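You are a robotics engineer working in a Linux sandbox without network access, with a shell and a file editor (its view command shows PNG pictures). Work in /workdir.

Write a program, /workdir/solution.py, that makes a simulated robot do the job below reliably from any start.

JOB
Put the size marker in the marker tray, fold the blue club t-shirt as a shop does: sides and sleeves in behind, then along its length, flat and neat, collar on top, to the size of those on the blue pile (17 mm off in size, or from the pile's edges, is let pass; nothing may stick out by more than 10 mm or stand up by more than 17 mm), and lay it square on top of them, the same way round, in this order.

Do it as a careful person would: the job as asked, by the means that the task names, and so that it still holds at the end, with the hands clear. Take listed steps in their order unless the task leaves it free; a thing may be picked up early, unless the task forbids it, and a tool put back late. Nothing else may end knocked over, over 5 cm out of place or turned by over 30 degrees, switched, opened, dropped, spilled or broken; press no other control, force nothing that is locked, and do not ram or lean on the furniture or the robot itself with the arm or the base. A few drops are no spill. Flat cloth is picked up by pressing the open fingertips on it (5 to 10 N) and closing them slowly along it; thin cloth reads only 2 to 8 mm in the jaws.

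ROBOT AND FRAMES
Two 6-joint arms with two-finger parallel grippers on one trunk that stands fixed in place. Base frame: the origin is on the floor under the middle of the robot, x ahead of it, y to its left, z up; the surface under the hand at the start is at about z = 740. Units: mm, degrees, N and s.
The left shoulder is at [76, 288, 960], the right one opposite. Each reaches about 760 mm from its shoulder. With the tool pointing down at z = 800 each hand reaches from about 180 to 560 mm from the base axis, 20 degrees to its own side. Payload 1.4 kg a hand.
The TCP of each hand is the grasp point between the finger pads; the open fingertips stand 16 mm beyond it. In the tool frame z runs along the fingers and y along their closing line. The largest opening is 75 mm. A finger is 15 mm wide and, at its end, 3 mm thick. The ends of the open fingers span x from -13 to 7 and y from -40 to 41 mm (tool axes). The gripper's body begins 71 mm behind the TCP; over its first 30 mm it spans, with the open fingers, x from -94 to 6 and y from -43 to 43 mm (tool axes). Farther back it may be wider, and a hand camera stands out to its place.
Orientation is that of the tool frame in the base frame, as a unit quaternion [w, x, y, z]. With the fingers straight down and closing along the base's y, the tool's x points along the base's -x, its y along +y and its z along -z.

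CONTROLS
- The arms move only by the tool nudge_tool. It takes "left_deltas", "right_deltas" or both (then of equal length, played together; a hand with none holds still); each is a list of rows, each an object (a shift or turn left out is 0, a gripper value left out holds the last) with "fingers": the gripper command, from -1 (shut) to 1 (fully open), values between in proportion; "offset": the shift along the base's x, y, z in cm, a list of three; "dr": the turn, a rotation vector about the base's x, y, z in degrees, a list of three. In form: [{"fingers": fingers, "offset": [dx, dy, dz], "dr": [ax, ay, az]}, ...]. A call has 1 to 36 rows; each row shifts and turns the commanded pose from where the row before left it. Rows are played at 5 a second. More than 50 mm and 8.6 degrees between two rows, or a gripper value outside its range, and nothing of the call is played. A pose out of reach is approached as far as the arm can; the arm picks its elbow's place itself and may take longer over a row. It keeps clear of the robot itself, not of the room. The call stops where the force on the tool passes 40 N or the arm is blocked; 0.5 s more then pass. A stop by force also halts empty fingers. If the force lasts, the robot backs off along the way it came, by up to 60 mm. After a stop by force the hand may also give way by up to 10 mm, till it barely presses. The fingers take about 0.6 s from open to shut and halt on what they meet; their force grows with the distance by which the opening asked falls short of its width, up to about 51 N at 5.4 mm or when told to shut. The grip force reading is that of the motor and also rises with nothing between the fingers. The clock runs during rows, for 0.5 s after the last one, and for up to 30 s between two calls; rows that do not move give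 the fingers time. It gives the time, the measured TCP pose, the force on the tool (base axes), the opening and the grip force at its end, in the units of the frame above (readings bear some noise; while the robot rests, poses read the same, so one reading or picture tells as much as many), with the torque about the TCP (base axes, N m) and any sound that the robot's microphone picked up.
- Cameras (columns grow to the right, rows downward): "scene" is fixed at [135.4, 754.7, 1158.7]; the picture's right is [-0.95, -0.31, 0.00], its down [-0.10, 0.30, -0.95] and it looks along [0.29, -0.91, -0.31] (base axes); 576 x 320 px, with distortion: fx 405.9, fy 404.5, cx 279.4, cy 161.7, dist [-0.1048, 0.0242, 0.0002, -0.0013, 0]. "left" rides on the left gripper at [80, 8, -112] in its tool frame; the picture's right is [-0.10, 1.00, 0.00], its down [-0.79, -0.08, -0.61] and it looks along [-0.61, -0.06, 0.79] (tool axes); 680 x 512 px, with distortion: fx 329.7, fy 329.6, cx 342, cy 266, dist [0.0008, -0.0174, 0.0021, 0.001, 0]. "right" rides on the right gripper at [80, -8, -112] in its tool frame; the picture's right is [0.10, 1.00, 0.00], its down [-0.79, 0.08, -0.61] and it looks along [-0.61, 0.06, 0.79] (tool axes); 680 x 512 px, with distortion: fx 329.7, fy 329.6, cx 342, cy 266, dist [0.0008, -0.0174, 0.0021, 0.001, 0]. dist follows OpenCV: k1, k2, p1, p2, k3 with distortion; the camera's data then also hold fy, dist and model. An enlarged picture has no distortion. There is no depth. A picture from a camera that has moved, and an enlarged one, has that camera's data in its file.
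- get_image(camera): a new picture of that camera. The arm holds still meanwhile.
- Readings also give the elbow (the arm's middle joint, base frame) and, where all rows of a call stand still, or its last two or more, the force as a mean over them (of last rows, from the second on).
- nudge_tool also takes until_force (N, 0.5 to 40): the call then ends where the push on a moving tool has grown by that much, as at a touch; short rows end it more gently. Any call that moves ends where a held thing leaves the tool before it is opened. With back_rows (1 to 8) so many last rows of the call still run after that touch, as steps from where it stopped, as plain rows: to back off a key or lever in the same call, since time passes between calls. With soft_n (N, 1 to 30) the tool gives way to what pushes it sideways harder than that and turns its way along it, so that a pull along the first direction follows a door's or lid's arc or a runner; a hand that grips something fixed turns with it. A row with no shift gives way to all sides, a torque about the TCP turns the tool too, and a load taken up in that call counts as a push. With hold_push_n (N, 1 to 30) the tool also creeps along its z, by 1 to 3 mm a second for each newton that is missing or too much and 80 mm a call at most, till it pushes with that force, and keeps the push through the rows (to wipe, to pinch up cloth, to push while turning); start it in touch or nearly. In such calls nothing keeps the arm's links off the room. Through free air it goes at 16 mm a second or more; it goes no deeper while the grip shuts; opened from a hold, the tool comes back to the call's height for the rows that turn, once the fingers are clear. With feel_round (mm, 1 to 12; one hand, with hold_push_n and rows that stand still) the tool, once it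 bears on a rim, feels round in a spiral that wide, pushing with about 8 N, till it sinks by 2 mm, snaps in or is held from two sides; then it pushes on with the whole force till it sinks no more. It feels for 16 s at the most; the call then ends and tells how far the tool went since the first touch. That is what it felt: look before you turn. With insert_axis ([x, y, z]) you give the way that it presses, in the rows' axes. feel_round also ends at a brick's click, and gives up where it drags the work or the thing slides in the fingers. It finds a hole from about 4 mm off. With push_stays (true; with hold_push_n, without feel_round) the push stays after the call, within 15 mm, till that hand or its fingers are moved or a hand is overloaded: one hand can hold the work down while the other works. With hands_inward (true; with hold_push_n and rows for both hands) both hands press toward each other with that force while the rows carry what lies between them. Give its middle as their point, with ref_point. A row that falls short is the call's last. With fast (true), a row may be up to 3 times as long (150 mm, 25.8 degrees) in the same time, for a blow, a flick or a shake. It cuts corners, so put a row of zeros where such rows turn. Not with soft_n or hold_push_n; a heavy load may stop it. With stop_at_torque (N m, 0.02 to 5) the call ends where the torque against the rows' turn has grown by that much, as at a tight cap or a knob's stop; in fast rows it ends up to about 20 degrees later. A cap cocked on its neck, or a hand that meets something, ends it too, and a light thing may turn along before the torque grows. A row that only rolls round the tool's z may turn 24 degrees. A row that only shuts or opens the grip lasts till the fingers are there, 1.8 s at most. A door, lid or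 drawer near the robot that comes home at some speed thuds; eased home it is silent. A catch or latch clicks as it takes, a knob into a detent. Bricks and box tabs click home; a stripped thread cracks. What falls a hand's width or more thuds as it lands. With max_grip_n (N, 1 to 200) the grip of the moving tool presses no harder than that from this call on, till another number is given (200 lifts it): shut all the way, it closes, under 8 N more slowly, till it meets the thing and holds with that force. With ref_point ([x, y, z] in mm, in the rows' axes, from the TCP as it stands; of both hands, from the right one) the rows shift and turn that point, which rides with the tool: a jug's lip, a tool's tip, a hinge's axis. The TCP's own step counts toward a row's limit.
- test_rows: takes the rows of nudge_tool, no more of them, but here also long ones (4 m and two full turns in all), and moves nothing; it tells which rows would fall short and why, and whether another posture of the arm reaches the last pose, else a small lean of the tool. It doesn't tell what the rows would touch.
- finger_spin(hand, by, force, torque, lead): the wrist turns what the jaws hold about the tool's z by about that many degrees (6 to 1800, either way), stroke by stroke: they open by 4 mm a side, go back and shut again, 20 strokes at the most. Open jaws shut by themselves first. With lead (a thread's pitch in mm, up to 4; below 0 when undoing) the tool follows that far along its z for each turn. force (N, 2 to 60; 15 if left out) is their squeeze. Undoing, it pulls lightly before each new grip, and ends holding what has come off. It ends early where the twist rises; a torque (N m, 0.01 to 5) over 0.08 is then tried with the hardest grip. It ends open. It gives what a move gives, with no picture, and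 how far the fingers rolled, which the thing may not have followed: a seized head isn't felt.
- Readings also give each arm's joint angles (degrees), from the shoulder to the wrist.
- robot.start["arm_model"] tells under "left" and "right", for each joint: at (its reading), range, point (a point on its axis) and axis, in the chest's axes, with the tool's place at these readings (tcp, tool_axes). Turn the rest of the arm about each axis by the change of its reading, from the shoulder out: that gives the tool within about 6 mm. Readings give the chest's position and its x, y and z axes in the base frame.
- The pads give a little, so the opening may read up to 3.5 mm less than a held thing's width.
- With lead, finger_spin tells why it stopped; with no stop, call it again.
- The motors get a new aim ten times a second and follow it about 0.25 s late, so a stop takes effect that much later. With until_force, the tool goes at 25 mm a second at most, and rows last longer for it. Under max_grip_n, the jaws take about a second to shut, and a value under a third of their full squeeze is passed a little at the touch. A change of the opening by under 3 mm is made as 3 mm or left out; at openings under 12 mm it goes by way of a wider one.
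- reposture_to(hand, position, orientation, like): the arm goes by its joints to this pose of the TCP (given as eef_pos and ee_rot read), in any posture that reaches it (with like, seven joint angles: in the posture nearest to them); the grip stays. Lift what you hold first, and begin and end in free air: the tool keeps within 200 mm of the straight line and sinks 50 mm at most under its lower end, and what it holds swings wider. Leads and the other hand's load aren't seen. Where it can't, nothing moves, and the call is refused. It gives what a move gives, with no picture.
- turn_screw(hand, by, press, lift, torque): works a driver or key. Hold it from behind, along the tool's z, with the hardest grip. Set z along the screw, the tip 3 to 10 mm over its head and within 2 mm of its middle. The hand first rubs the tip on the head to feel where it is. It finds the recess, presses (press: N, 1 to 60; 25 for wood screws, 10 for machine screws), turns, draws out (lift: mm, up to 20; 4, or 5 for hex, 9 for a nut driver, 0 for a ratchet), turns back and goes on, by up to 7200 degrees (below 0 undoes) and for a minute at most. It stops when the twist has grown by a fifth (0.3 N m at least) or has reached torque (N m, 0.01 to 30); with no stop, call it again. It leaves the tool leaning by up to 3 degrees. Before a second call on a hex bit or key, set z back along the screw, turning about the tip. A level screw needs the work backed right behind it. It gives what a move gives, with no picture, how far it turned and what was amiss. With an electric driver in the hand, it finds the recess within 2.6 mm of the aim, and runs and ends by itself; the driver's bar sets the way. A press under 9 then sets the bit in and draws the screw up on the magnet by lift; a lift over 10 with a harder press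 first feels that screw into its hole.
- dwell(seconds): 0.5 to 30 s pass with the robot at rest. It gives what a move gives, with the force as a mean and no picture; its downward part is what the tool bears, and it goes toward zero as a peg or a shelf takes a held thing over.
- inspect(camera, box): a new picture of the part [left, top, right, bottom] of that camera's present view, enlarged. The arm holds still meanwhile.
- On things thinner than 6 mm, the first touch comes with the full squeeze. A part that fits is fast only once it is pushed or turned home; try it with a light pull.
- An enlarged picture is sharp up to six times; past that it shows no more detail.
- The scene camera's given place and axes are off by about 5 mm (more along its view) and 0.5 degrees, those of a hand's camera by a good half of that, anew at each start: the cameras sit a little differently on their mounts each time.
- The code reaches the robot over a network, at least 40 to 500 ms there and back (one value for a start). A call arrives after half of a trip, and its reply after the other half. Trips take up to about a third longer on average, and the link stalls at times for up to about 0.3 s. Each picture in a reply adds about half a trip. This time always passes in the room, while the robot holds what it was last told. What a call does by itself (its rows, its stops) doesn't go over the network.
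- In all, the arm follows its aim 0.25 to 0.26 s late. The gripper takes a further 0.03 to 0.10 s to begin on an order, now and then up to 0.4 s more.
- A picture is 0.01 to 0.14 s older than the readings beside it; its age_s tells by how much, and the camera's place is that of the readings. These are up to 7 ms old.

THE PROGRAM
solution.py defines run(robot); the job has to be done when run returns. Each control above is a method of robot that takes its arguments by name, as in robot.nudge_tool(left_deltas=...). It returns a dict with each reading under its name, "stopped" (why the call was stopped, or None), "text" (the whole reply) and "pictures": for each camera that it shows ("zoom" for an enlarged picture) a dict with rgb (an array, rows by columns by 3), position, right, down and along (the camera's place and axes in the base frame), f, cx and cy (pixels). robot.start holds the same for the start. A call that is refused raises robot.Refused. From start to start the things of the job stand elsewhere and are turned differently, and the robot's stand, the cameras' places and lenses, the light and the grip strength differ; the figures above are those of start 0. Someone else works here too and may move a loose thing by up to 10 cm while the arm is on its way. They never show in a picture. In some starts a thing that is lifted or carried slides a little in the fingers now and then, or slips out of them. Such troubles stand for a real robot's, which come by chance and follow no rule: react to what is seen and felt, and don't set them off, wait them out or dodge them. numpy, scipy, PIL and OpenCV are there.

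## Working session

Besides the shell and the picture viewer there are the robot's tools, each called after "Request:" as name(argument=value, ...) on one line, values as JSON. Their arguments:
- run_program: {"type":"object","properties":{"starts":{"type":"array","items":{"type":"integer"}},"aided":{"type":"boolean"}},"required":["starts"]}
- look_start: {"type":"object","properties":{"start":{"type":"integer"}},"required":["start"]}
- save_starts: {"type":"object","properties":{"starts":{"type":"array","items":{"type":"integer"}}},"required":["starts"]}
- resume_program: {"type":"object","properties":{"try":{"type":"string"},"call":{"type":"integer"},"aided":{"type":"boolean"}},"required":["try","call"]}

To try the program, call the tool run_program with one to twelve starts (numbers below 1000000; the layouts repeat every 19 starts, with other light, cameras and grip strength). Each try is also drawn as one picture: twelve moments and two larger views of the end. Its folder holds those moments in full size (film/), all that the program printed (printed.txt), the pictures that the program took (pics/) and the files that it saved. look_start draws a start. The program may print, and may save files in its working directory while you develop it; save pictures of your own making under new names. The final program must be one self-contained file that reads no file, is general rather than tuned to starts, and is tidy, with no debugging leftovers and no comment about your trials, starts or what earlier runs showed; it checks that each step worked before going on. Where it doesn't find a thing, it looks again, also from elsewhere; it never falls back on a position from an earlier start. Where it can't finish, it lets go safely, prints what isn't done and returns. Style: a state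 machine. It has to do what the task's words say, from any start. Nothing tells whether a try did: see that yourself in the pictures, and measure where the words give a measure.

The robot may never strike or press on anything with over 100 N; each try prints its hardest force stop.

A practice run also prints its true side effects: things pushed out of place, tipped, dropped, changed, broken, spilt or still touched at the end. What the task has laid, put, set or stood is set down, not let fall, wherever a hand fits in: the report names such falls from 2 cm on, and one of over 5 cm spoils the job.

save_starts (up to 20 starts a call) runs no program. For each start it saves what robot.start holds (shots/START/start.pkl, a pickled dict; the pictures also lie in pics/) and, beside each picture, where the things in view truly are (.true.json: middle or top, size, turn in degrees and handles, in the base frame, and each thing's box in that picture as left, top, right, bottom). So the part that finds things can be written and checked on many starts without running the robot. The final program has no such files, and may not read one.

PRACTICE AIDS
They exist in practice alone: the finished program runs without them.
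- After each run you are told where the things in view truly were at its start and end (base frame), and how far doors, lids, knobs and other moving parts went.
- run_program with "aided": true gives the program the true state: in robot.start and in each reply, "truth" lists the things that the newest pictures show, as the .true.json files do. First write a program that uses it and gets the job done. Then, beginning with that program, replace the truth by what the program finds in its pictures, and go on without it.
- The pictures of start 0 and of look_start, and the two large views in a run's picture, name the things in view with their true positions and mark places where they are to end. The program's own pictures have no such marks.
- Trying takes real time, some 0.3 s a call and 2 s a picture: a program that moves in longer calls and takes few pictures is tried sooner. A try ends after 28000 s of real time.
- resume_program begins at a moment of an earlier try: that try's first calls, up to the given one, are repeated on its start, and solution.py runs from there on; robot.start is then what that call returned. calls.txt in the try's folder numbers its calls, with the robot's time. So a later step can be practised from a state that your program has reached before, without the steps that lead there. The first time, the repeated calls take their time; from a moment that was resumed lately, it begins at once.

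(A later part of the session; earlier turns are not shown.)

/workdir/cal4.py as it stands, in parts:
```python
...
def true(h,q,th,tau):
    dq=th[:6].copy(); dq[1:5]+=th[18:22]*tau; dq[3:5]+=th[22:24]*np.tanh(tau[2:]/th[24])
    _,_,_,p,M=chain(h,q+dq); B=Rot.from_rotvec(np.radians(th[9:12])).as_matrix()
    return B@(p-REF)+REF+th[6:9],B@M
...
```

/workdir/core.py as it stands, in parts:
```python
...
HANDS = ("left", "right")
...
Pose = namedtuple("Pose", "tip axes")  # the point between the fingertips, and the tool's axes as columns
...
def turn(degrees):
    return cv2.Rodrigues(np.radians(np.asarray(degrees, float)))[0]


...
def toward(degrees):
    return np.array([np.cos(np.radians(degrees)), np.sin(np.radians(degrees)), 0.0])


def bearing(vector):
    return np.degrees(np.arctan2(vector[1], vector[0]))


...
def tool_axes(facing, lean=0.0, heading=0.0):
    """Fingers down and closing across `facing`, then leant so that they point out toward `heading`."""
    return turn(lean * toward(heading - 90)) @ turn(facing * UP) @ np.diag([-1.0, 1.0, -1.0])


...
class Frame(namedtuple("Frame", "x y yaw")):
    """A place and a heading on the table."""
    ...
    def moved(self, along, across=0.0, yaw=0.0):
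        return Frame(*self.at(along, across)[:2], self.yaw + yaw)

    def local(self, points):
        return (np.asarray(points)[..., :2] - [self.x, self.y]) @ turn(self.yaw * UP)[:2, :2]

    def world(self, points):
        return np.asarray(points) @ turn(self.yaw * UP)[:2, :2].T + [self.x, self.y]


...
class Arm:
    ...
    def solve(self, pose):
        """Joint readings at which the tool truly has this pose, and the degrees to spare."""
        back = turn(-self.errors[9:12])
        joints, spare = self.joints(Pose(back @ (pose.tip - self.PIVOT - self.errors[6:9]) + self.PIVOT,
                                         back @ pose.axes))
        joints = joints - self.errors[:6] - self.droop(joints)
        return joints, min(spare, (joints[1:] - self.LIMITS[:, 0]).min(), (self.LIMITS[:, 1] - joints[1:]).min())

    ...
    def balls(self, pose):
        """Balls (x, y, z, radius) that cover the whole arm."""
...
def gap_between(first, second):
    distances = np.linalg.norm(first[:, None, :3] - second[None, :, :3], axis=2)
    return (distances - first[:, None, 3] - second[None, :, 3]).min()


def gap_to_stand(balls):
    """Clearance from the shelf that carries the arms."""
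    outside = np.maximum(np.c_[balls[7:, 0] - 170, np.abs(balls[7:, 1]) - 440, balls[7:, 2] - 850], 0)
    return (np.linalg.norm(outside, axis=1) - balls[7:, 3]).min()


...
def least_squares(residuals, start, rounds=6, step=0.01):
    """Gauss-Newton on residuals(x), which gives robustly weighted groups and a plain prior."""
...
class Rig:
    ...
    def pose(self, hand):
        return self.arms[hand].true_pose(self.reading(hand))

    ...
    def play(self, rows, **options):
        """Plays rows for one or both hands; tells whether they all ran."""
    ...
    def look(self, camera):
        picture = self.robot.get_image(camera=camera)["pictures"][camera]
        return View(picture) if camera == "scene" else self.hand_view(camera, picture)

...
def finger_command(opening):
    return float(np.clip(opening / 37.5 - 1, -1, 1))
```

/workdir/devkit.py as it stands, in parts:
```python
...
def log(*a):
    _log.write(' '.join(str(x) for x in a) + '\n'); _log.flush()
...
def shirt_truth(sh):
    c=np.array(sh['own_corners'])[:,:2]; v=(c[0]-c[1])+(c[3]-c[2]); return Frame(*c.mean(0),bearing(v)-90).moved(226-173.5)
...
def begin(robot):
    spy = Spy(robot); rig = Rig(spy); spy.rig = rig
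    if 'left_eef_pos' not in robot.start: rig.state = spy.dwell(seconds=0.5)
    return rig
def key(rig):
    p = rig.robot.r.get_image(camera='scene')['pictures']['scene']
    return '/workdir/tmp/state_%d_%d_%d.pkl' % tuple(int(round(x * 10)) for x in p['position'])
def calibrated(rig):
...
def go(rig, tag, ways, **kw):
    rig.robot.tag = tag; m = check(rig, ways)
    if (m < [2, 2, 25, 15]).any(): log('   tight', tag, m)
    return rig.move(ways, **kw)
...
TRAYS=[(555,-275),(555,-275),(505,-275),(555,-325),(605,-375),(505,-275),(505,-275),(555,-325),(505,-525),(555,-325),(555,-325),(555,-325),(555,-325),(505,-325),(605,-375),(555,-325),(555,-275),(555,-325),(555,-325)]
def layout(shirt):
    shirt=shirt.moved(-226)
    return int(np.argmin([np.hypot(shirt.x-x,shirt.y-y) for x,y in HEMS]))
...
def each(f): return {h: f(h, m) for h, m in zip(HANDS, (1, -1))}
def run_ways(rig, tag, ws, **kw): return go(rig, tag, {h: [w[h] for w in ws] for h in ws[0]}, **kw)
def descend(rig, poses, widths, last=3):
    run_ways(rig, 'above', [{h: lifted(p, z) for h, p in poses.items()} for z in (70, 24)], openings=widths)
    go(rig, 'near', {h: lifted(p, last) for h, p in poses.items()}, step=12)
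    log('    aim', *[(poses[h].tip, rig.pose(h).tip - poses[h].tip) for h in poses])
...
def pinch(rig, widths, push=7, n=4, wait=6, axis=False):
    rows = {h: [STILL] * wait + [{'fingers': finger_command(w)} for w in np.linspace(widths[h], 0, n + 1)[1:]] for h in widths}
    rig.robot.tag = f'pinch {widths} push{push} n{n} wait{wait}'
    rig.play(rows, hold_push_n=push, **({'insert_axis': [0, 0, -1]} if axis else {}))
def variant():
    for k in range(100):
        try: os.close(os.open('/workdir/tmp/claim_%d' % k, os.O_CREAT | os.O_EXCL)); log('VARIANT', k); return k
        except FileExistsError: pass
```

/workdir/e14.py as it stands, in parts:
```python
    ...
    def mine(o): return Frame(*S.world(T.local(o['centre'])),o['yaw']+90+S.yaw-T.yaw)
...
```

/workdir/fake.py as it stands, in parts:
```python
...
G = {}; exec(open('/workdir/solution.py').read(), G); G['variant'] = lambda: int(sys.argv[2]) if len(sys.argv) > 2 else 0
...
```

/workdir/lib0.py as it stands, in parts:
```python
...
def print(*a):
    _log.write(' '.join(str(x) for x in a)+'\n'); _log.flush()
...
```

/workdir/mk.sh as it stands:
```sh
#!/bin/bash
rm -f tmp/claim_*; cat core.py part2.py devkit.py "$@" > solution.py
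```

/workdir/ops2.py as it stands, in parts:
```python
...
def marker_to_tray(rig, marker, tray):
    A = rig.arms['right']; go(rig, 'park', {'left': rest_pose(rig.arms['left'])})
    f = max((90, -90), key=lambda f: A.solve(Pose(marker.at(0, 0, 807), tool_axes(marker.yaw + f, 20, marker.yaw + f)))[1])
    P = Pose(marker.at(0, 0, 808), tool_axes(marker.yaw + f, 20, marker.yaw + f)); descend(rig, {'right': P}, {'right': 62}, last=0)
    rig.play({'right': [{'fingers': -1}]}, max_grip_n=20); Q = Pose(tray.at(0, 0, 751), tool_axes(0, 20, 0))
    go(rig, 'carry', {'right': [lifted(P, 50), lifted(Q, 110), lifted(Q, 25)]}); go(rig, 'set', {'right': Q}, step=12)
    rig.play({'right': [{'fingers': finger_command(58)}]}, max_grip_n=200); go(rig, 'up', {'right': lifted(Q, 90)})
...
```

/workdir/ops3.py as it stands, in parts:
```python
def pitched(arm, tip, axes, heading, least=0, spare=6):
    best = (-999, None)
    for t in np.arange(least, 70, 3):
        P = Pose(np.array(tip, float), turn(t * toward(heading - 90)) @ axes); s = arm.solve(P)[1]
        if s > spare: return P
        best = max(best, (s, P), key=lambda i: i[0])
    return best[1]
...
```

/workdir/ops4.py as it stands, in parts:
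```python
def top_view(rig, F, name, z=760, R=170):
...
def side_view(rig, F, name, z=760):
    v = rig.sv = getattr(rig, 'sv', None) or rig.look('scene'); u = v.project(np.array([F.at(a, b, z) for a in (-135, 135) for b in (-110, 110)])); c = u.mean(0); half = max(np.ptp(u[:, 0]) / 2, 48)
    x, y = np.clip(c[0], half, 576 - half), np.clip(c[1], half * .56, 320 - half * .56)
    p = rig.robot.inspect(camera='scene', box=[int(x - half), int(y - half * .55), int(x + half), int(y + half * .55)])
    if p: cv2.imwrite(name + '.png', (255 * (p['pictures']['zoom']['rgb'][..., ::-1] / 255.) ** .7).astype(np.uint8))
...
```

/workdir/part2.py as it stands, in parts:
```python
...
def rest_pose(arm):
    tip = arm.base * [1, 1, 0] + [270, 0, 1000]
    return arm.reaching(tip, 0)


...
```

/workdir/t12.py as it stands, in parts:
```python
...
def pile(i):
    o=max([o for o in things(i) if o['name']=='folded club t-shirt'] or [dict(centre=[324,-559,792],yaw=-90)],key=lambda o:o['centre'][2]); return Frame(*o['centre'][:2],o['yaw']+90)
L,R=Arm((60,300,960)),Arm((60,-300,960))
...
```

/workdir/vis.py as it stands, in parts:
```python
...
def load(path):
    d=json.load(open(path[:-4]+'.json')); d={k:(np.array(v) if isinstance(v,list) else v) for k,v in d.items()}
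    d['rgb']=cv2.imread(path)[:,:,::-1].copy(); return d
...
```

```bash
cd /workdir && cat > tips.py <<'E'
# corners of the shirt (truth) in the fitted shirt frame at each 'found'
import re,sys,glob,numpy as np,ast
np.set_printoptions(precision=0,suppress=True,linewidth=200)
for d in sorted(glob.glob(f'runs/{sys.argv[1]}_start*'),key=lambda d:int(d.split('start')[1])):
    last=None
    for l in open(d+'/log.txt'):
        if 'own_corners' in l: last=l
        m=re.match(r'found (v\d) \[(.*?)\] \[(.*?)\]',l)
        if m and m[1] in sys.argv[2]:
            F=np.array(m[2].split(),float); C=np.array(ast.literal_eval(re.search(r'own_corners=(\[\[.*?\]\])',last)[1]),float); n=np.array(ast.literal_eval(re.search(r'neck=(\[.*?\])',last)[1]),float)
            a=np.radians(F[2]); R=np.array([[np.cos(a),np.sin(a)],[-np.sin(a),np.cos(a)]]); C[:,:2]=(C[:,:2]-n[:2])@R.T+[211,0]
            print(d[-2:],m[1],'hemL,R',C[:2,1],'slvL',C[3],'slvR',C[2],'top',re.search(r'top_z=(\d+)',last)[1],'folds',m[3])
E
python3 tips.py 016 v2v3; python3 tips.py 013 v2v3
```

```text
t0 v2 hemL,R [  12. -156.] slvL [117. -86. 741.] slvR [ 122. -251.  742.] top 763 folds 88.9 78. 
t0 v3 hemL,R [  5. -56.] slvL [117.  43. 752.] slvR [116.  13. 756.] top 770 folds  88.   86.4 -87.6  83.5
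t3 v2 hemL,R [  12. -160.] slvL [114. -84. 741.] slvR [ 125. -251.  743.] top 765 folds 88.7 79.5
t3 v3 hemL,R [  7. -63.] slvL [120. -80. 743.] slvR [111.  47. 744.] top 766 folds  87.8  85.2 -87.1  86.3
t4 v2 hemL,R [   4. -170.] slvL [115. -89. 741.] slvR [ 129. -254.  742.] top 762 folds 89.4 75.4
t4 v3 hemL,R [  9. -51.] slvL [119. -86. 745.] slvR [115.  38. 745.] top 764 folds  87.8  84.6 -87.8  89.9
t7 v2 hemL,R [  14. -170.] slvL [118. -83. 741.] slvR [ 129. -253.  742.] top 764 folds 89.3 77. 
t7 v3 hemL,R [ 20. -46.] slvL [117.  25. 749.] slvR [109.  10. 756.] top 768 folds  87.4  88.  -88.2  86. 
t9 v2 hemL,R [  35. -170.] slvL [107. -82. 741.] slvR [ 127. -253.  742.] top 768 folds 89.2 76.6
t9 v3 hemL,R [ 33. -42.] slvL [111.  27. 750.] slvR [114.  23. 753.] top 767 folds  86.7  95.9 -87.6  74.4
12 v2 hemL,R [  10. -160.] slvL [118. -88. 741.] slvR [ 124. -251.  743.] top 761 folds 89.1 77.4
12 v3 hemL,R [ 21. -21.] slvL [120.  43. 750.] slvR [115.  17. 752.] top 775 folds  87.1  87.  -89.9  78.8
15 v2 hemL,R [   5. -172.] slvL [117. -89. 741.] slvR [ 131. -253.  742.] top 759 folds 89.1 75.5
15 v3 hemL,R [  4. -52.] slvL [116. -11. 751.] slvR [115.  48. 745.] top 764 folds  88.   83.8 -88.3  97. 
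17 v2 hemL,R [   1. -166.] slvL [112. -90. 741.] slvR [ 127. -252.  743.] top 761 folds 89.7 71.3
17 v3 hemL,R [  4. -68.] slvL [114. -90. 742.] slvR [111.  49. 745.] top 763 folds  88.1  78.9 -88.2 102.5
t0 v2 hemL,R [  10. -171.] slvL [125. -67. 741.] slvR [ 127. -254.  742.] top 761 folds 90.7 82.9
t0 v3 hemL,R [ 34. -56.] slvL [127. -55. 741.] slvR [128.  24. 745.] top 765 folds  87.9  99.6 -92.6 101.7
t3 v2 hemL,R [  13. -159.] slvL [124. -66. 741.] slvR [ 125. -251.  742.] top 764 folds 89.1 86.5
t3 v3 hemL,R [ 17. -61.] slvL [127. -64. 741.] slvR [128.  38. 745.] top 767 folds  89.3  91.1 -91.  102.1
t4 v2 hemL,R [  -1. -170.] slvL [124. -72. 741.] slvR [ 129. -254.  742.] top 761 folds 91.1 80.8
t4 v3 hemL,R [ 18. -77.] slvL [125. -64. 741.] slvR [124.  14. 745.] top 763 folds  89.   92.5 -90.8 113.5
t7 v2 hemL,R [  12. -169.] slvL [122. -73. 741.] slvR [ 128. -253.  742.] top 761 folds 90.2 82. 
t7 v3 hemL,R [ 25. -58.] slvL [122. -64. 741.] slvR [133.  10. 745.] top 768 folds  89.1  92.8 -92.1 111.7
t9 v2 hemL,R [   7. -173.] slvL [120. -72. 741.] slvR [ 128. -255.  742.] top 761 folds 90.5 81.2
t9 v3 hemL,R [ 19. -61.] slvL [122. -67. 741.] slvR [125.  11. 745.] top 760 folds  89.1  91.3 -91.5 112. 
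12 v2 hemL,R [  12. -169.] slvL [123. -66. 741.] slvR [ 128. -253.  742.] top 761 folds 90.5 83.9
12 v3 hemL,R [ 27. -77.] slvL [123. -58. 741.] slvR [126.  27. 745.] top 768 folds  88.9  94.9 -90.2 108.7
14 v2 hemL,R [  -7. -172.] slvL [115. -99. 741.] slvR [ 131. -255.  742.] top 759 folds 89.6 73.3
14 v3 hemL,R [  4. -78.] slvL [119. -93. 741.] slvR [131.  -1. 744.] top 764 folds  88.1  80.8 -90.5 116.6
15 v2 hemL,R [   7. -162.] slvL [122. -69. 741.] slvR [ 127. -251.  742.] top 764 folds 89.7 85.4
15 v3 hemL,R [ 15. -60.] slvL [123. -69. 741.] slvR [132.  18. 745.] top 765 folds  89.4  88.2 -91.  111.3
17 v2 hemL,R [  19. -168.] slvL [124. -72. 742.] slvR [ 128. -253.  742.] top 763 folds 90.4 78.8
17 v3 hemL,R [ 46. -53.] slvL [125. -56. 742.] slvR [128.  30. 745.] top 767 folds  88.5  96.9 -92.  102.8
18 v2 hemL,R [ 104. -175.] slvL [ 80. -50. 741.] slvR [ 132. -254.  742.] top 766 folds 84.8 95.9
18 v3 hemL,R [122.  -4.] slvL [ 80. -45. 741.] slvR [156.  28. 745.] top 768 folds  83.4 106.  -95.3  89.3
```

```bash
cd /workdir && sed -n '/^def marker_to_tray/,$p' ops2.py; cat e11.py | sed -n 1,12p; tail -4 runs/016_start9/calls.txt | cut -c1-150; for s in 0 4 7 9 15 17; do tail -1 runs/016_start$s/calls.txt | cut -c1-60; done; sed -n '/^def rest_pose/,/^def fit_shirt/p' part2.py | head -40; cat fake.py | head -40
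```

```text
def marker_to_tray(rig, marker, tray):
    A = rig.arms['right']; go(rig, 'park', {'left': rest_pose(rig.arms['left'])})
    f = max((90, -90), key=lambda f: A.solve(Pose(marker.at(0, 0, 807), tool_axes(marker.yaw + f, 20, marker.yaw + f)))[1])
    P = Pose(marker.at(0, 0, 808), tool_axes(marker.yaw + f, 20, marker.yaw + f)); descend(rig, {'right': P}, {'right': 62}, last=0)
    rig.play({'right': [{'fingers': -1}]}, max_grip_n=20); Q = Pose(tray.at(0, 0, 751), tool_axes(0, 20, 0))
    go(rig, 'carry', {'right': [lifted(P, 50), lifted(Q, 110), lifted(Q, 25)]}); go(rig, 'set', {'right': Q}, step=12)
    rig.play({'right': [{'fingers': finger_command(58)}]}, max_grip_n=200); go(rig, 'up', {'right': lifted(Q, 90)})
def pile_view(rig, pile, name):
    go(rig, 'look', {'right': watch_pose(rig.arms['right'], pile.at(0, 0, 810), 0, 1040)}, openings={'right': 75}); v = rig.look('right')
    cv2.imwrite(name + '.png', plan_view([v], pile, (-180, 180), (-180, 180), 812, .6)[..., ::-1]); zoom(rig, pile.at(0, 0, 800), 60)
def run(robot):
    V=variant(); rig=begin(robot); S=calibrated(rig); L=layout(S); edge=TRAYS[L][0]-380; left_edge=TRAYS[L][1]+775; A=rig.arms
    T=shirt_truth(truth(robot.start,'blue club t-shirt'))
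    def mine(o): return Frame(*S.world(T.local(o['centre'])),o['yaw']+90+S.yaw-T.yaw)
    go(rig,'rest',{h:rest_pose(A[h]) for h in HANDS})
    things=robot.start['truth']; pile=mine(max([o for o in things if o['name']=='folded club t-shirt'],key=lambda o:o['centre'][2]))
    marker_to_tray(rig,mine(truth(robot.start,'size marker')),mine(truth(robot.start,'marker tray')))
    pile_view(rig,pile,'p0'); go(rig,'rest',{h:rest_pose(A[h]) for h in HANDS})
    goal=Frame(edge+275,min(max(pile.y+95+290,80),left_edge-270),88)
    slide2(rig,S,goal,{'left':np.array((150,100)),'right':np.array((-170,-110))},40,{'left':-40,'right':-20},4,12,8)
    sh=find(rig,Shirt(goal._replace(yaw=83),[]),743,'v1')
    sh=under(rig,sh,1,85,drag=sh.frame.at(0,85)[0]-max(295,edge+70))
58 133.1 s nudge_tool
59 137.0 s nudge_tool
60 137.2 s get_image
61 137.6 s inspect
60 135.1 s inspect
59 132.3 s inspect
62 133.9 s inspect
61 137.6 s inspect
59 146.1 s inspect
59 137.2 s inspect
def rest_pose(arm):
    tip = arm.base * [1, 1, 0] + [270, 0, 1000]
    return arm.reaching(tip, 0)


def sight(view, shirt):
    """The camera fixed on the flat shirt's outline, or None."""
    fix = fix_camera(view, shirt)
    if fix is None or fix.share < 0.7:
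        other = fix_camera(view, match_shirt([view])[0])
        if other is not None and (fix is None or other.share > fix.share):
            fix = other
    return fix if fix is not None and fix.share > 0.55 else None


def survey(rig):
    pictures = rig.state["pictures"]
    views = [rig.hand_view(hand, pictures[hand]) for hand in HANDS]
    shirt, score = match_shirt(views + [View(pictures["scene"])])
    sightings = [(view, fix) for view in views if (fix := sight(view, shirt))]
    if sightings:
        shirt, _ = rig.calibrate(sightings, shirt)
    for hand, other in (HANDS, HANDS[::-1]):
        rig.move({other: rest_pose(rig.arms[other])}, openings={other: 75})
        for look in SURVEY:
            rig.move({hand: survey_pose(rig.arms[hand], shirt.at(0, 0), *look)}, openings={hand: 75})
            view = rig.look(hand)
            views.append(view)
            if fix := sight(view, shirt):
                sightings.append((view, fix))
                shirt, misfit = rig.calibrate(sightings, shirt)
            log("survey", hand, fix and round(fix.share, 2), np.array(shirt))
    log("misfit", misfit)
    for view in views:
        view.centre, view.axes = rig.camera(view, rig.arms[view.hand].errors)
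    return shirt, views


def watch_pose(arm, target, facing=0.0, height=1020.0):
    """A pose from which the hand camera has the target in the free part of its picture."""
# dry run of solution.py against a kinematic stand-in (no cloth): catches typos and tight poses
import sys, os, pickle, json, numpy as np
from scipy.spatial.transform import Rotation
class Fake:
    class Refused(Exception): pass
    def __init__(s, i):
        s.start = pickle.load(open(f'/workdir/shots/{i}/start.pkl', 'rb')); s.st = {k: v for k, v in s.start.items() if k != 'pictures'}; s.st['text'] = ''; s.st['stopped'] = None
        s.start['truth'] = [o for c in ['scene', 'left', 'right'] for o in json.load(open(f'/workdir/shots/{i}/pics/000_{c}.true.json'))['things']]; s.st.pop('truth', None)
    def nudge_tool(s, **kw):
        for h in ('left', 'right'):
            for r in kw.get(h + '_deltas', []):
                assert np.linalg.norm(r.get('offset', [0])) <= 5 and np.linalg.norm(r.get('dr', [0])) <= 8.6
                s.st[h + '_eef_pos'] = np.add(s.st[h + '_eef_pos'], 10 * np.array(r.get('offset', [0, 0, 0])))
                w, x, y, z = s.st[h + '_ee_rot']; q = (Rotation.from_rotvec(np.radians(r.get('dr', [0, 0, 0]))) * Rotation.from_quat([x, y, z, w])).as_quat(); s.st[h + '_ee_rot'] = [q[3], *q[:3]]
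                if 'fingers' in r: s.st[h + '_gripper_width'] = max(3, (r['fingers'] + 1) * 37.5)
        return dict(s.st)
    def dwell(s, **kw): return dict(s.st)
    def get_image(s, camera): return {'pictures': {camera: s.start['pictures'][camera]}}
    def inspect(s, **kw): return {}
os.makedirs('/workdir/tmp/dry', exist_ok=True); os.chdir('/workdir/tmp/dry'); open('log.txt', 'w')
G = {}; exec(open('/workdir/solution.py').read(), G); G['variant'] = lambda: int(sys.argv[2]) if len(sys.argv) > 2 else 0
G['calibrated'] = lambda rig: setattr(rig,'key','state.pkl') or G['shirt_truth'](G['truth'](rig.robot.start, 'blue club t-shirt'))
G['fit_shirt'] = lambda e, sh, **k: (G['Shirt'](sh.frame, np.array(sh.folds, float).reshape(-1, 2)), np.zeros(5))
G['true_shirt'] = lambda rig: (np.array([[520, 60.], [520, 0]]), np.array([510, 30.]))
for i in map(int, sys.argv[1].split(',')): G['log']('=== layout', i); G['run'](Fake(i))
```

```bash
cd /workdir && cat > ops5.py <<'E'
import json
def setup(robot):
    rig=begin(robot); S=calibrated(rig); L=layout(S)
    things=[o for c in ['scene','left','right'] for o in json.load(open(f'/workdir/shots/{L}/pics/000_{c}.true.json'))['things']]
    T=shirt_truth([o for o in things if o['name']=='blue club t-shirt'][0])
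    rig.mine=lambda p: S.world(T.local(np.array(p,float))); rig.dyaw=S.yaw-T.yaw
    rig.frame_of=lambda o: Frame(*rig.mine(o['centre']),o['yaw']+90+rig.dyaw)
    rig.S,rig.L,rig.edge,rig.left_edge=S,L,TRAYS[L][0]-380,TRAYS[L][1]+775
    rig.pile=rig.frame_of(max([o for o in things if o['name']=='folded club t-shirt'],key=lambda o:o['centre'][2]))
    rig.tray=Frame(*rig.mine(TRAYS[L]),0)
    for o in things: rig.robot.seen.setdefault(o['name'],o)
    return rig
def do_marker(rig):
    rig.look('scene'); marker_to_tray(rig,rig.frame_of(rig.robot.seen['size marker']),rig.tray)
def nip2(rig, widths, push=8):
    pinch(rig, widths, push, 4, 7, axis=True)
    if rig.state['stopped']: rig.robot.tag='reclose'; rig.play({h: [{'fingers': -1}] for h in widths})
def outward(arm, tip, axes, spare=5):
    return pitched(arm, tip, axes, bearing(np.array(tip)-arm.base), 0, spare)
def end_views(rig, F, z, name):
    go(rig, 'look', {'left': rest_pose(rig.arms['left'])})
    top_view(rig, F, 'v'+name, z+20); side_view(rig, F, 's'+name, z+10)
def carry2(rig, F, pile, kind, half=98, push=10):
    xp, t, w, along = {1: (48, half-32, 52, 1), 2: (70, half-26, 56, 1), 3: (62, half-35, 50, 0), 4: (62, half-19, 50, 0), 6: (0, half-25, 50, 0)}[kind]
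    def at(G, d, z, pitch, t):
        def one(h, m):
            axes = tool_axes(G.yaw-m*90, 22, G.yaw-m*90) if along else tool_axes(G.yaw, 4, G.yaw-m*90)
            return outward(rig.arms[h], G.at(d, m*t, z), turn(pitch*toward(G.yaw-90))@axes)
        return each(one)
    P = at(F, xp, 755, 0, t); descend(rig, P, {h: w for h in HANDS}); nip2(rig, {h: w for h in HANDS}, push)
    t = np.linalg.norm(rig.pose('left').tip-rig.pose('right').tip)/2+2; L = xp+114-(20 if along else 0); top = 802; log('span', 2*t); x0 = -102
    if kind == 6:
        run_ways(rig, 'lift', [at(F, 0, 800, 0, t), at(F, 0, 930, 0, t)], step=18); rig.look('scene')
        run_ways(rig, 'lay', [at(pile, 30, 930, 0, t), at(pile, 0, 822, 0, t)], step=15); end = 0
    else:
        pitch = 20 if along else 40; end = xp
        run_ways(rig, 'lift', [at(F, xp-4, 785, 4, t), at(F, xp-55, 870, pitch*.6, t), at(F, -95, top+L+30, pitch, t)], step=18); rig.look('scene')
        run_ways(rig, 'over', [at(pile, x0, top+L+30, pitch, t), at(pile, x0, top+L+8, pitch, t)], step=18); rig.look('scene')
        run_ways(rig, 'lay', [at(pile, x0+L*np.sin(a)*k, top+18+(L-14)*np.cos(a)*k, pitch*np.cos(a), t) for a, k in zip(np.radians([20, 45, 70]), (.97, .95, .95))]+[at(pile, end, top+20, 0, t-2)], step=14)
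    rig.robot.tag = 'open'; rig.play(each(lambda h, m: [{'fingers': finger_command(w*.7)}] * 2))
    run_ways(rig, 'off', [at(pile, end+(8 if kind == 2 else 0), top+45, 0, t+(6 if kind in (4, 6) else 0)), at(pile, end, top+110, 0, t+10)], step=15)
E
cat > e15.py <<'E'
def run(robot):
    V=variant(); rig=setup(robot); do_marker(rig); rig.look('scene')
    go(rig,'rest',{h:rest_pose(rig.arms[h]) for h in HANDS})
    d=pickle.load(open(rig.key.replace('state','strip'),'rb')); yaw=d['frame'][2]+(d['folds'][0][0]+d['folds'][1][0])/2
    F=Frame(*rig.mine(rig.robot.seen['blue club t-shirt']['neck']),yaw).moved(-98); log('packet',np.array(F))
    kind=[1,2,3,4,6][V%5]; log('KIND',kind)
    carry2(rig,F,rig.pile,kind); end_views(rig,rig.pile,802,'6')
E
./mk.sh ops2.py ops3.py ops4.py ops5.py e15.py; cp $(ls tmp/strip_*.pkl | head -1) tmp/dry/strip.pkl; sed -i "s/s.start\['truth'\] = \[o for c/s.start['truth'] = [o for c/" fake.py; for v in 0 2 4; do python3 fake.py 9 $v 2>&1 | tail -3; grep -E "tight" tmp/dry/log.txt; done; rm -f tmp/claim_*
```

```text
   tight above [ -5.5   6.5  57.9 183.7]
   tight over [12.  -2.8 16.9 58.6]
   tight lay [  5.5 -53.6  17.4  86. ]
   tight above [ -2.9  -6.1  94.7 183.5]
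```

```bash
cd /workdir && cat > tmp/dbg.py <<'E'
exec(open('t12.py').read().split("if __name__")[0])
P=pile(9)
for d,z,p in ((-102,960,20),(-60,940,19),(-10,905,14),(25,860,7),(48,822,0)):
    for lean in (22,10,0):
        Q=Pose(P.at(d,-66,z),turn(p*toward(P.yaw-90))@tool_axes(P.yaw+90,lean,P.yaw+90)); print(d,z,lean,*R.solve(Q))
E
python3 tmp/dbg.py
```

```text
-102 960 22 [ -28.  -30.   51.   77.  119. -126.] -8.010094643981347
-102 960 10 [ -13.  -38.   47.   70.  106. -108.] 9.987471426935258
-102 960 0 [  1. -40.  45.  66.  91. -93.] 21.539101613965897
-60 940 22 [ -20.  -21.   51.   66.  118. -117.] 0.547135557283994
-60 940 10 [  -9.  -27.   47.   59.  104. -103.] 14.661879159857818
-60 940 0 [  2. -29.  45.  56.  91. -93.] 25.452992038687512
-10 905 22 [ -14.   -6.   55.   56.  115. -110.] 7.621800673406611
-10 905 10 [  -5.  -10.   52.   50.  102. -100.] 18.180274985001745
-10 905 0 [  3. -11.  50.  48.  91. -92.] 26.130698869926007
25 860 22 [ -10.   11.   62.   52.  113. -107.] 11.373316356607504
25 860 10 [ -3.   7.  59.  47. 101. -98.] 19.969029261931894
25 860 0 [  3.   7.  58.  44.  90. -92.] 26.470181857680927
48 822 22 [  -8.   24.   71.   54.  111. -104.] 13.627434810105996
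48 822 10 [ -2.  22.  68.  49. 100. -97.] 21.03135477270085
48 822 0 [  4.  21.  67.  46.  90. -91.] 26.66855105364887
```

```bash
cd /workdir && grep -n "^from\|^import" core.py && python3 - <<'E'
s=open('ops5.py').read()
s=s.replace("def end_views","""def eased(rig, wanted, spare=6, gap=14):
    \"\"\"The poses nearest in turn to those wanted that the arms can take side by side.\"\"\"
    hands = list(wanted)
    def poses(v): return {h: Pose(wanted[h].tip, turn(v[3*i:3*i+3]) @ wanted[h].axes) for i, h in enumerate(hands)}
    def faults(v):
        P = poses(v); B = {h: rig.arms[h].balls(P[h]) for h in hands}; out = []
        for h in hands:
            out += [spare - rig.arms[h].solve(P[h])[1], (20 - gap_to_stand(B[h])) / 3, (rig.wall + 15 - (B[h][:, 1] - B[h][:, 3]).min()) / 3]
        if len(hands) == 2: out.append((gap - gap_between(*B.values())) / 3)
        return np.maximum(out, 0)
    v = np.zeros(3 * len(hands))
    if faults(v).any(): v = least_squares(lambda v: np.r_[v / 12, faults(v)], v, diff_step=None, x_scale=10, max_nfev=30, xtol=1e-3, ftol=1e-3).x
    if np.abs(v).max() > 8: log('     eased', v, faults(v).max().round(1))
    return poses(v)
def end_views""")
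s=s.replace("return outward(rig.arms[h], G.at(d, m*t, z), turn(pitch*toward(G.yaw-90))@axes)\n        return each(one)","return Pose(G.at(d, m*t, z), turn(pitch*toward(G.yaw-90))@axes)\n        return eased(rig, each(one))")
s=s.replace("rig.tray=Frame","rig.wall=rig.mine((330,TRAYS[L][1]-175))[1]; rig.tray=Frame")
open('ops5.py','w').write(s)
E
./mk.sh ops2.py ops3.py ops4.py ops5.py e15.py; for v in 0 2 4; do echo V$v; ( time python3 fake.py 9 $v ) 2>&1 | grep -E "real|Error|line"; grep -E "tight|eased" tmp/dry/log.txt; done; rm -f tmp/claim_*
```

```text
1:from collections import namedtuple
3:import cv2
4:import numpy as np
5:from scipy.ndimage import map_coordinates
6:from scipy.spatial import cKDTree
7:from scipy.spatial.transform import Rotation
V0
  File "/workdir/fake.py", line 25, in <module>
  File "<string>", line 959, in run
  File "<string>", line 941, in carry2
  File "<string>", line 940, in at
  File "<string>", line 928, in eased
TypeError: least_squares() got an unexpected keyword argument 'diff_step'
real	0m0.670s
V2
  File "/workdir/fake.py", line 25, in <module>
  File "<string>", line 959, in run
  File "<string>", line 941, in carry2
  File "<string>", line 940, in at
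  File "<string>", line 928, in eased
TypeError: least_squares() got an unexpected keyword argument 'diff_step'
real	0m0.609s
V4
  File "/workdir/fake.py", line 25, in <module>
  File "<string>", line 959, in run
  File "<string>", line 941, in carry2
  File "<string>", line 940, in at
  File "<string>", line 928, in eased
TypeError: least_squares() got an unexpected keyword argument 'diff_step'
real	0m0.612s
```

```bash
cd /workdir && sed -n '/^def least_squares/,/^def /p' core.py | head -30; python3 -c "
import scipy; print(scipy.__version__)
import scipy.optimize as o; print(o.least_squares)"
```

```text
def least_squares(residuals, start, rounds=6, step=0.01):
    """Gauss-Newton on residuals(x), which gives robustly weighted groups and a plain prior."""
    x = np.array(start, float)
    for done in range(rounds):
        groups, prior = residuals(x)
        size = np.sqrt((groups ** 2).mean(axis=1))
        weight = 1 / np.sqrt(1 + (size / (2 * max(np.median(size), 1))) ** 4)[:, None] if done else 1.0
        now = np.r_[(groups * weight).ravel(), prior]
        slopes = np.stack([(np.r_[(g * weight).ravel(), p] - now) / step
                           for g, p in (residuals(x + d) for d in step * np.eye(len(x)))], 1)
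        x -= np.linalg.lstsq(slopes, now, rcond=None)[0]
    return x, np.sqrt((residuals(x)[0] ** 2).mean(axis=1))


# ---------------------------------------------------------------- the robot

class Rig:
    """Moves the hands to true poses and takes pictures with true camera poses."""

    def __init__(self, robot):
        self.robot, self.state = robot, robot.start
        self.arms = {"left": Arm((60, 300, 960)), "right": Arm((60, -300, 960))}

    def reading(self, hand):
        w, x, y, z = self.state[hand + "_ee_rot"]
        axes = Rotation.from_quat([x, y, z, w]).as_matrix()
        return Pose(np.array(self.state[hand + "_eef_pos"], float) + axes @ TIP, axes)

    def pose(self, hand):
        return self.arms[hand].true_pose(self.reading(hand))
1.16.1
<function least_squares at 0x7f894b5bca40>
```

```bash
cd /workdir && sed -i 's/^import json$/import json\nfrom scipy import optimize/; s/v = least_squares(lambda v: np.r_\[v \/ 12, faults(v)\], v, diff_step=None,/v = optimize.least_squares(lambda v: np.r_[v \/ 12, faults(v)], v,/' ops5.py && ./mk.sh ops2.py ops3.py ops4.py ops5.py e15.py; for v in 0 2 4; do echo V$v; ( time python3 fake.py 9 $v ) 2>&1 | grep -E "real|Error|line"; grep -E "tight|eased" tmp/dry/log.txt; done; rm -f tmp/claim_*
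```

```text
V0
real	0m1.621s
     eased [ -2.9 -10.8   2.2  14.8 -29.3  -6.8] 0.1
   tight above [ -8.8  -0.2  51.5 177.2]
     eased [ -2.1  -7.4   1.2  12.9 -25.3  -5.8] 0.1
     eased [  0.    0.    0.    6.1 -11.6  -2.3] 0.0
   tight over [  6.    6.   17.4 116.7]
   tight lay [  6.    6.   19.  118.9]
     eased [-8.1 -5.5  1.1  0.   0.   0. ] 0.0
V2
real	0m1.916s
     eased [ -6.5 -26.1   3.7  20.8 -44.2  -4.9] 0.1
   tight above [ -7.1   1.8  84.5 173.3]
     eased [ -5.8 -22.5   2.4  19.  -39.7  -3.7] 0.1
     eased [ -0.4  -1.   -0.1   7.2 -14.2  -0.2] 0.0
     eased [-9.1 -3.7 -5.5  0.   0.   0. ] 0.0
     eased [-8.3 -5.  -2.7  0.   0.   0. ] 0.0
     eased [-12.7  -8.7  -0.5   0.    0.    0. ] 0.0
     eased [-16.1 -12.    3.5   0.    0.    0. ] 0.0
     eased [-17.  -12.4   3.7   0.    0.    0. ] 0.0
     eased [-19.4 -13.8   4.2   0.    0.    0. ] 0.0
V4
real	0m1.571s
     eased [ -3.7 -13.2   1.9  14.1 -29.5  -3.2] 0.1
   tight above [-11.6  -5.7  90.3 183.6]
     eased [ -4.2 -14.4   2.1  14.7 -30.4  -3.3] 0.0
     eased [ -7.7 -23.9   3.7  18.6 -37.1  -4.2] 0.0
     eased [-18.4 -11.7   3.9   0.    0.    0. ] 0.0
     eased [-9.4 -5.8  2.   0.   0.   0. ] 0.0
     eased [-9.6 -5.9  2.   0.   0.   0. ] 0.0
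     eased [-13.3  -7.8   2.7   0.    0.    0. ] 0.0
```

Request:
resume_program(try="016_start17", call=57, aided=true)

```text
start 17: the program ran to its end; ended at 195 s after 28 calls; force stops 0; side effects: none; picture: runs/017_start17/film.png
truly, at the start (base frame, mm): size marker middle [289.0, -290.0, 812.0], turned -82.0 degrees; tray top [555.0, -325.0, 744.0], turned -90.0 degrees; blue club t-shirt middle [470.0, 109.0, 742.0], its own corners (two of the hem, then the upper outer ends) [[211.0, 228.0, 742.0], [274.0, -98.0, 742.0], [631.0, -117.0, 743.0], [534.0, 378.0, 743.0]], the middle of its top edge [669.0, 148.0, 742.0], 100% lying open; folded club t-shirt middle [334.0, -285.0, 792.0], turned -82.0 degrees; folded club t-shirt middle [340.0, -274.0, 771.0], turned -81.0 degrees; folded club t-shirt middle [336.0, -282.0, 750.0], turned -84.0 degrees; marker tray middle [555.0, -325.0, 748.0], turned -90.0 degrees
truly, at the end (base frame, mm): size marker middle [559.0, -324.0, 754.0], turned -2.0 degrees; tray top [555.0, -325.0, 744.0], turned -90.0 degrees; blue club t-shirt middle [339.0, -292.0, 818.0], its own corners (two of the hem, then the upper outer ends) [[411.0, -238.0, 807.0], [435.0, -346.0, 808.0], [390.0, -264.0, 834.0], [369.0, -302.0, 807.0]], the middle of its top edge [426.0, -269.0, 804.0], 25% lying open; folded club t-shirt middle [334.0, -285.0, 792.0], turned -82.0 degrees; folded club t-shirt middle [340.0, -274.0, 771.0], turned -81.0 degrees; folded club t-shirt middle [336.0, -282.0, 750.0], turned -84.0 degrees; marker tray middle [555.0, -325.0, 748.0], turned -90.0 degrees
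```

Request:
resume_program(try="016_start17", call=57, aided=true)

```text
start 17: the program ran to its end; ended at 204 s after 28 calls; force stops 0; side effects: none; picture: runs/018_start17/film.png
truly, at the start (base frame, mm): size marker middle [289.0, -290.0, 812.0], turned -82.0 degrees; tray top [555.0, -325.0, 744.0], turned -90.0 degrees; blue club t-shirt middle [470.0, 109.0, 742.0], its own corners (two of the hem, then the upper outer ends) [[211.0, 228.0, 742.0], [274.0, -98.0, 742.0], [631.0, -117.0, 743.0], [534.0, 378.0, 743.0]], the middle of its top edge [669.0, 148.0, 742.0], 100% lying open; folded club t-shirt middle [334.0, -285.0, 792.0], turned -82.0 degrees; folded club t-shirt middle [340.0, -274.0, 771.0], turned -81.0 degrees; folded club t-shirt middle [336.0, -282.0, 750.0], turned -84.0 degrees; marker tray middle [555.0, -325.0, 748.0], turned -90.0 degrees
truly, at the end (base frame, mm): size marker middle [558.0, -324.0, 754.0], turned -2.0 degrees; tray top [555.0, -325.0, 744.0], turned -90.0 degrees; blue club t-shirt middle [327.0, -303.0, 822.0], its own corners (two of the hem, then the upper outer ends) [[349.0, -337.0, 804.0], [436.0, -342.0, 804.0], [382.0, -270.0, 807.0], [292.0, -228.0, 803.0]], the middle of its top edge [431.0, -266.0, 804.0], 27% lying open; folded club t-shirt middle [334.0, -285.0, 792.0], turned -82.0 degrees; folded club t-shirt middle [340.0, -274.0, 771.0], turned -81.0 degrees; folded club t-shirt middle [336.0, -282.0, 750.0], turned -84.0 degrees; marker tray middle [555.0, -325.0, 748.0], turned -90.0 degrees
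```

Request:
resume_program(try="016_start17", call=57, aided=true)

```text
start 17: the program ran to its end; ended at 206 s after 28 calls; force stops 0; side effects: none; picture: runs/019_start17/film.png
truly, at the start (base frame, mm): size marker middle [289.0, -290.0, 812.0], turned -82.0 degrees; tray top [555.0, -325.0, 744.0], turned -90.0 degrees; blue club t-shirt middle [470.0, 109.0, 742.0], its own corners (two of the hem, then the upper outer ends) [[211.0, 228.0, 742.0], [274.0, -98.0, 742.0], [631.0, -117.0, 743.0], [534.0, 378.0, 743.0]], the middle of its top edge [669.0, 148.0, 742.0], 100% lying open; folded club t-shirt middle [334.0, -285.0, 792.0], turned -82.0 degrees; folded club t-shirt middle [340.0, -274.0, 771.0], turned -81.0 degrees; folded club t-shirt middle [336.0, -282.0, 750.0], turned -84.0 degrees; marker tray middle [555.0, -325.0, 748.0], turned -90.0 degrees
truly, at the end (base frame, mm): size marker middle [559.0, -325.0, 754.0], turned 0.0 degrees; tray top [555.0, -325.0, 744.0], turned -90.0 degrees; blue club t-shirt middle [334.0, -284.0, 818.0], its own corners (two of the hem, then the upper outer ends) [[424.0, -222.0, 808.0], [435.0, -337.0, 816.0], [391.0, -268.0, 823.0], [374.0, -287.0, 809.0]], the middle of its top edge [432.0, -269.0, 804.0], 27% lying open; folded club t-shirt middle [334.0, -285.0, 792.0], turned -82.0 degrees; folded club t-shirt middle [340.0, -274.0, 771.0], turned -81.0 degrees; folded club t-shirt middle [336.0, -282.0, 750.0], turned -84.0 degrees; marker tray middle [555.0, -325.0, 748.0], turned -90.0 degrees
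```

```bash
cd /workdir; ls -d runs/01[7-9]* runs/02*; for d in runs/01[7-9]*; do ls -l --time-style=full-iso $d/solution.py $d/log.txt | cut -c30-; done
```

```text
runs/017_start17
runs/018_start17
runs/019_start17
3 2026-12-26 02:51:38.544986237 +0000 runs/017_start17/log.txt
4 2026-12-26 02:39:53.899748020 +0000 runs/017_start17/solution.py
0 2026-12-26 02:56:55.969001412 +0000 runs/018_start17/log.txt
4 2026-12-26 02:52:21.025709213 +0000 runs/018_start17/solution.py
7 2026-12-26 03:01:33.429640747 +0000 runs/019_start17/log.txt
4 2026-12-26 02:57:35.151010855 +0000 runs/019_start17/solution.pyls: cannot access 'runs/02*': No such file or directory
```

```bash
cd /workdir; for r in 017 018 019; do grep -E "KIND|pinch|span|reclose|stopped" runs/${r}_start17/log.txt | cut -c1-200; grep top_z runs/${r}_start17/log.txt | tail -1 | cut -c1-60; done; python3 - <<'E'
import cv2,numpy as np,glob
rows=[]
for r in ('017','018','019'):
    d=f'runs/{r}_start17/'; a=cv2.resize(cv2.imread(d+'v6.png'),(380,380)); b=cv2.imread(d+'s6.png'); b=cv2.resize(b,(684,380))
    f=sorted(glob.glob(d+'pics/*_scene.png'))[-2]; c=cv2.imread(f)[40:260,100:400]; c=(255*(cv2.resize(c,(518,380),interpolation=cv2.INTER_CUBIC)/255.)**.7).astype(np.uint8)
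    rows.append(np.hstack([a,b,c]))
cv2.imwrite('tmp/a.png',np.vstack(rows))
E
```

```text
KIND 1
14 [pinch {'left': 52, 'right': 52} push10 n4 wait7] t=167.6 rt=36  | l [401.3 109.2 748.8] F[-3  2 11] w9.0 g49.9 | r [433.   -6.5 747.8] F[ 0  0 12] w9.0 g49.5
span 123.9783992482019
   truth centre=[339, -292, 818] top_z=846 own_corners=[[411
KIND 2
14 [pinch {'left': 56, 'right': 56} push10 n4 wait7] t=175.9 rt=104  | l [416.5 120.8 745.7] F[-1  0 11] w3.9 g53.6 | r [452.4  -7.4 747.1] F[-5 -2  9] w8.2 g24.7
span 137.16033321608515
   truth centre=[327, -303, 822] top_z=849 own_corners=[[349
KIND 3
14 [pinch {'left': 50, 'right': 50} push10 n4 wait7] t=174.5 rt=77  | l [419.3 101.4 740.9] F[ 1 -1 11] w6.6 g32.7 | r [449.3   3.6 744.2] F[ 2  2 10] w7.0 g21.1
span 106.3696550251172
   truth centre=[334, -284, 818] top_z=852 own_corners=[[424
```

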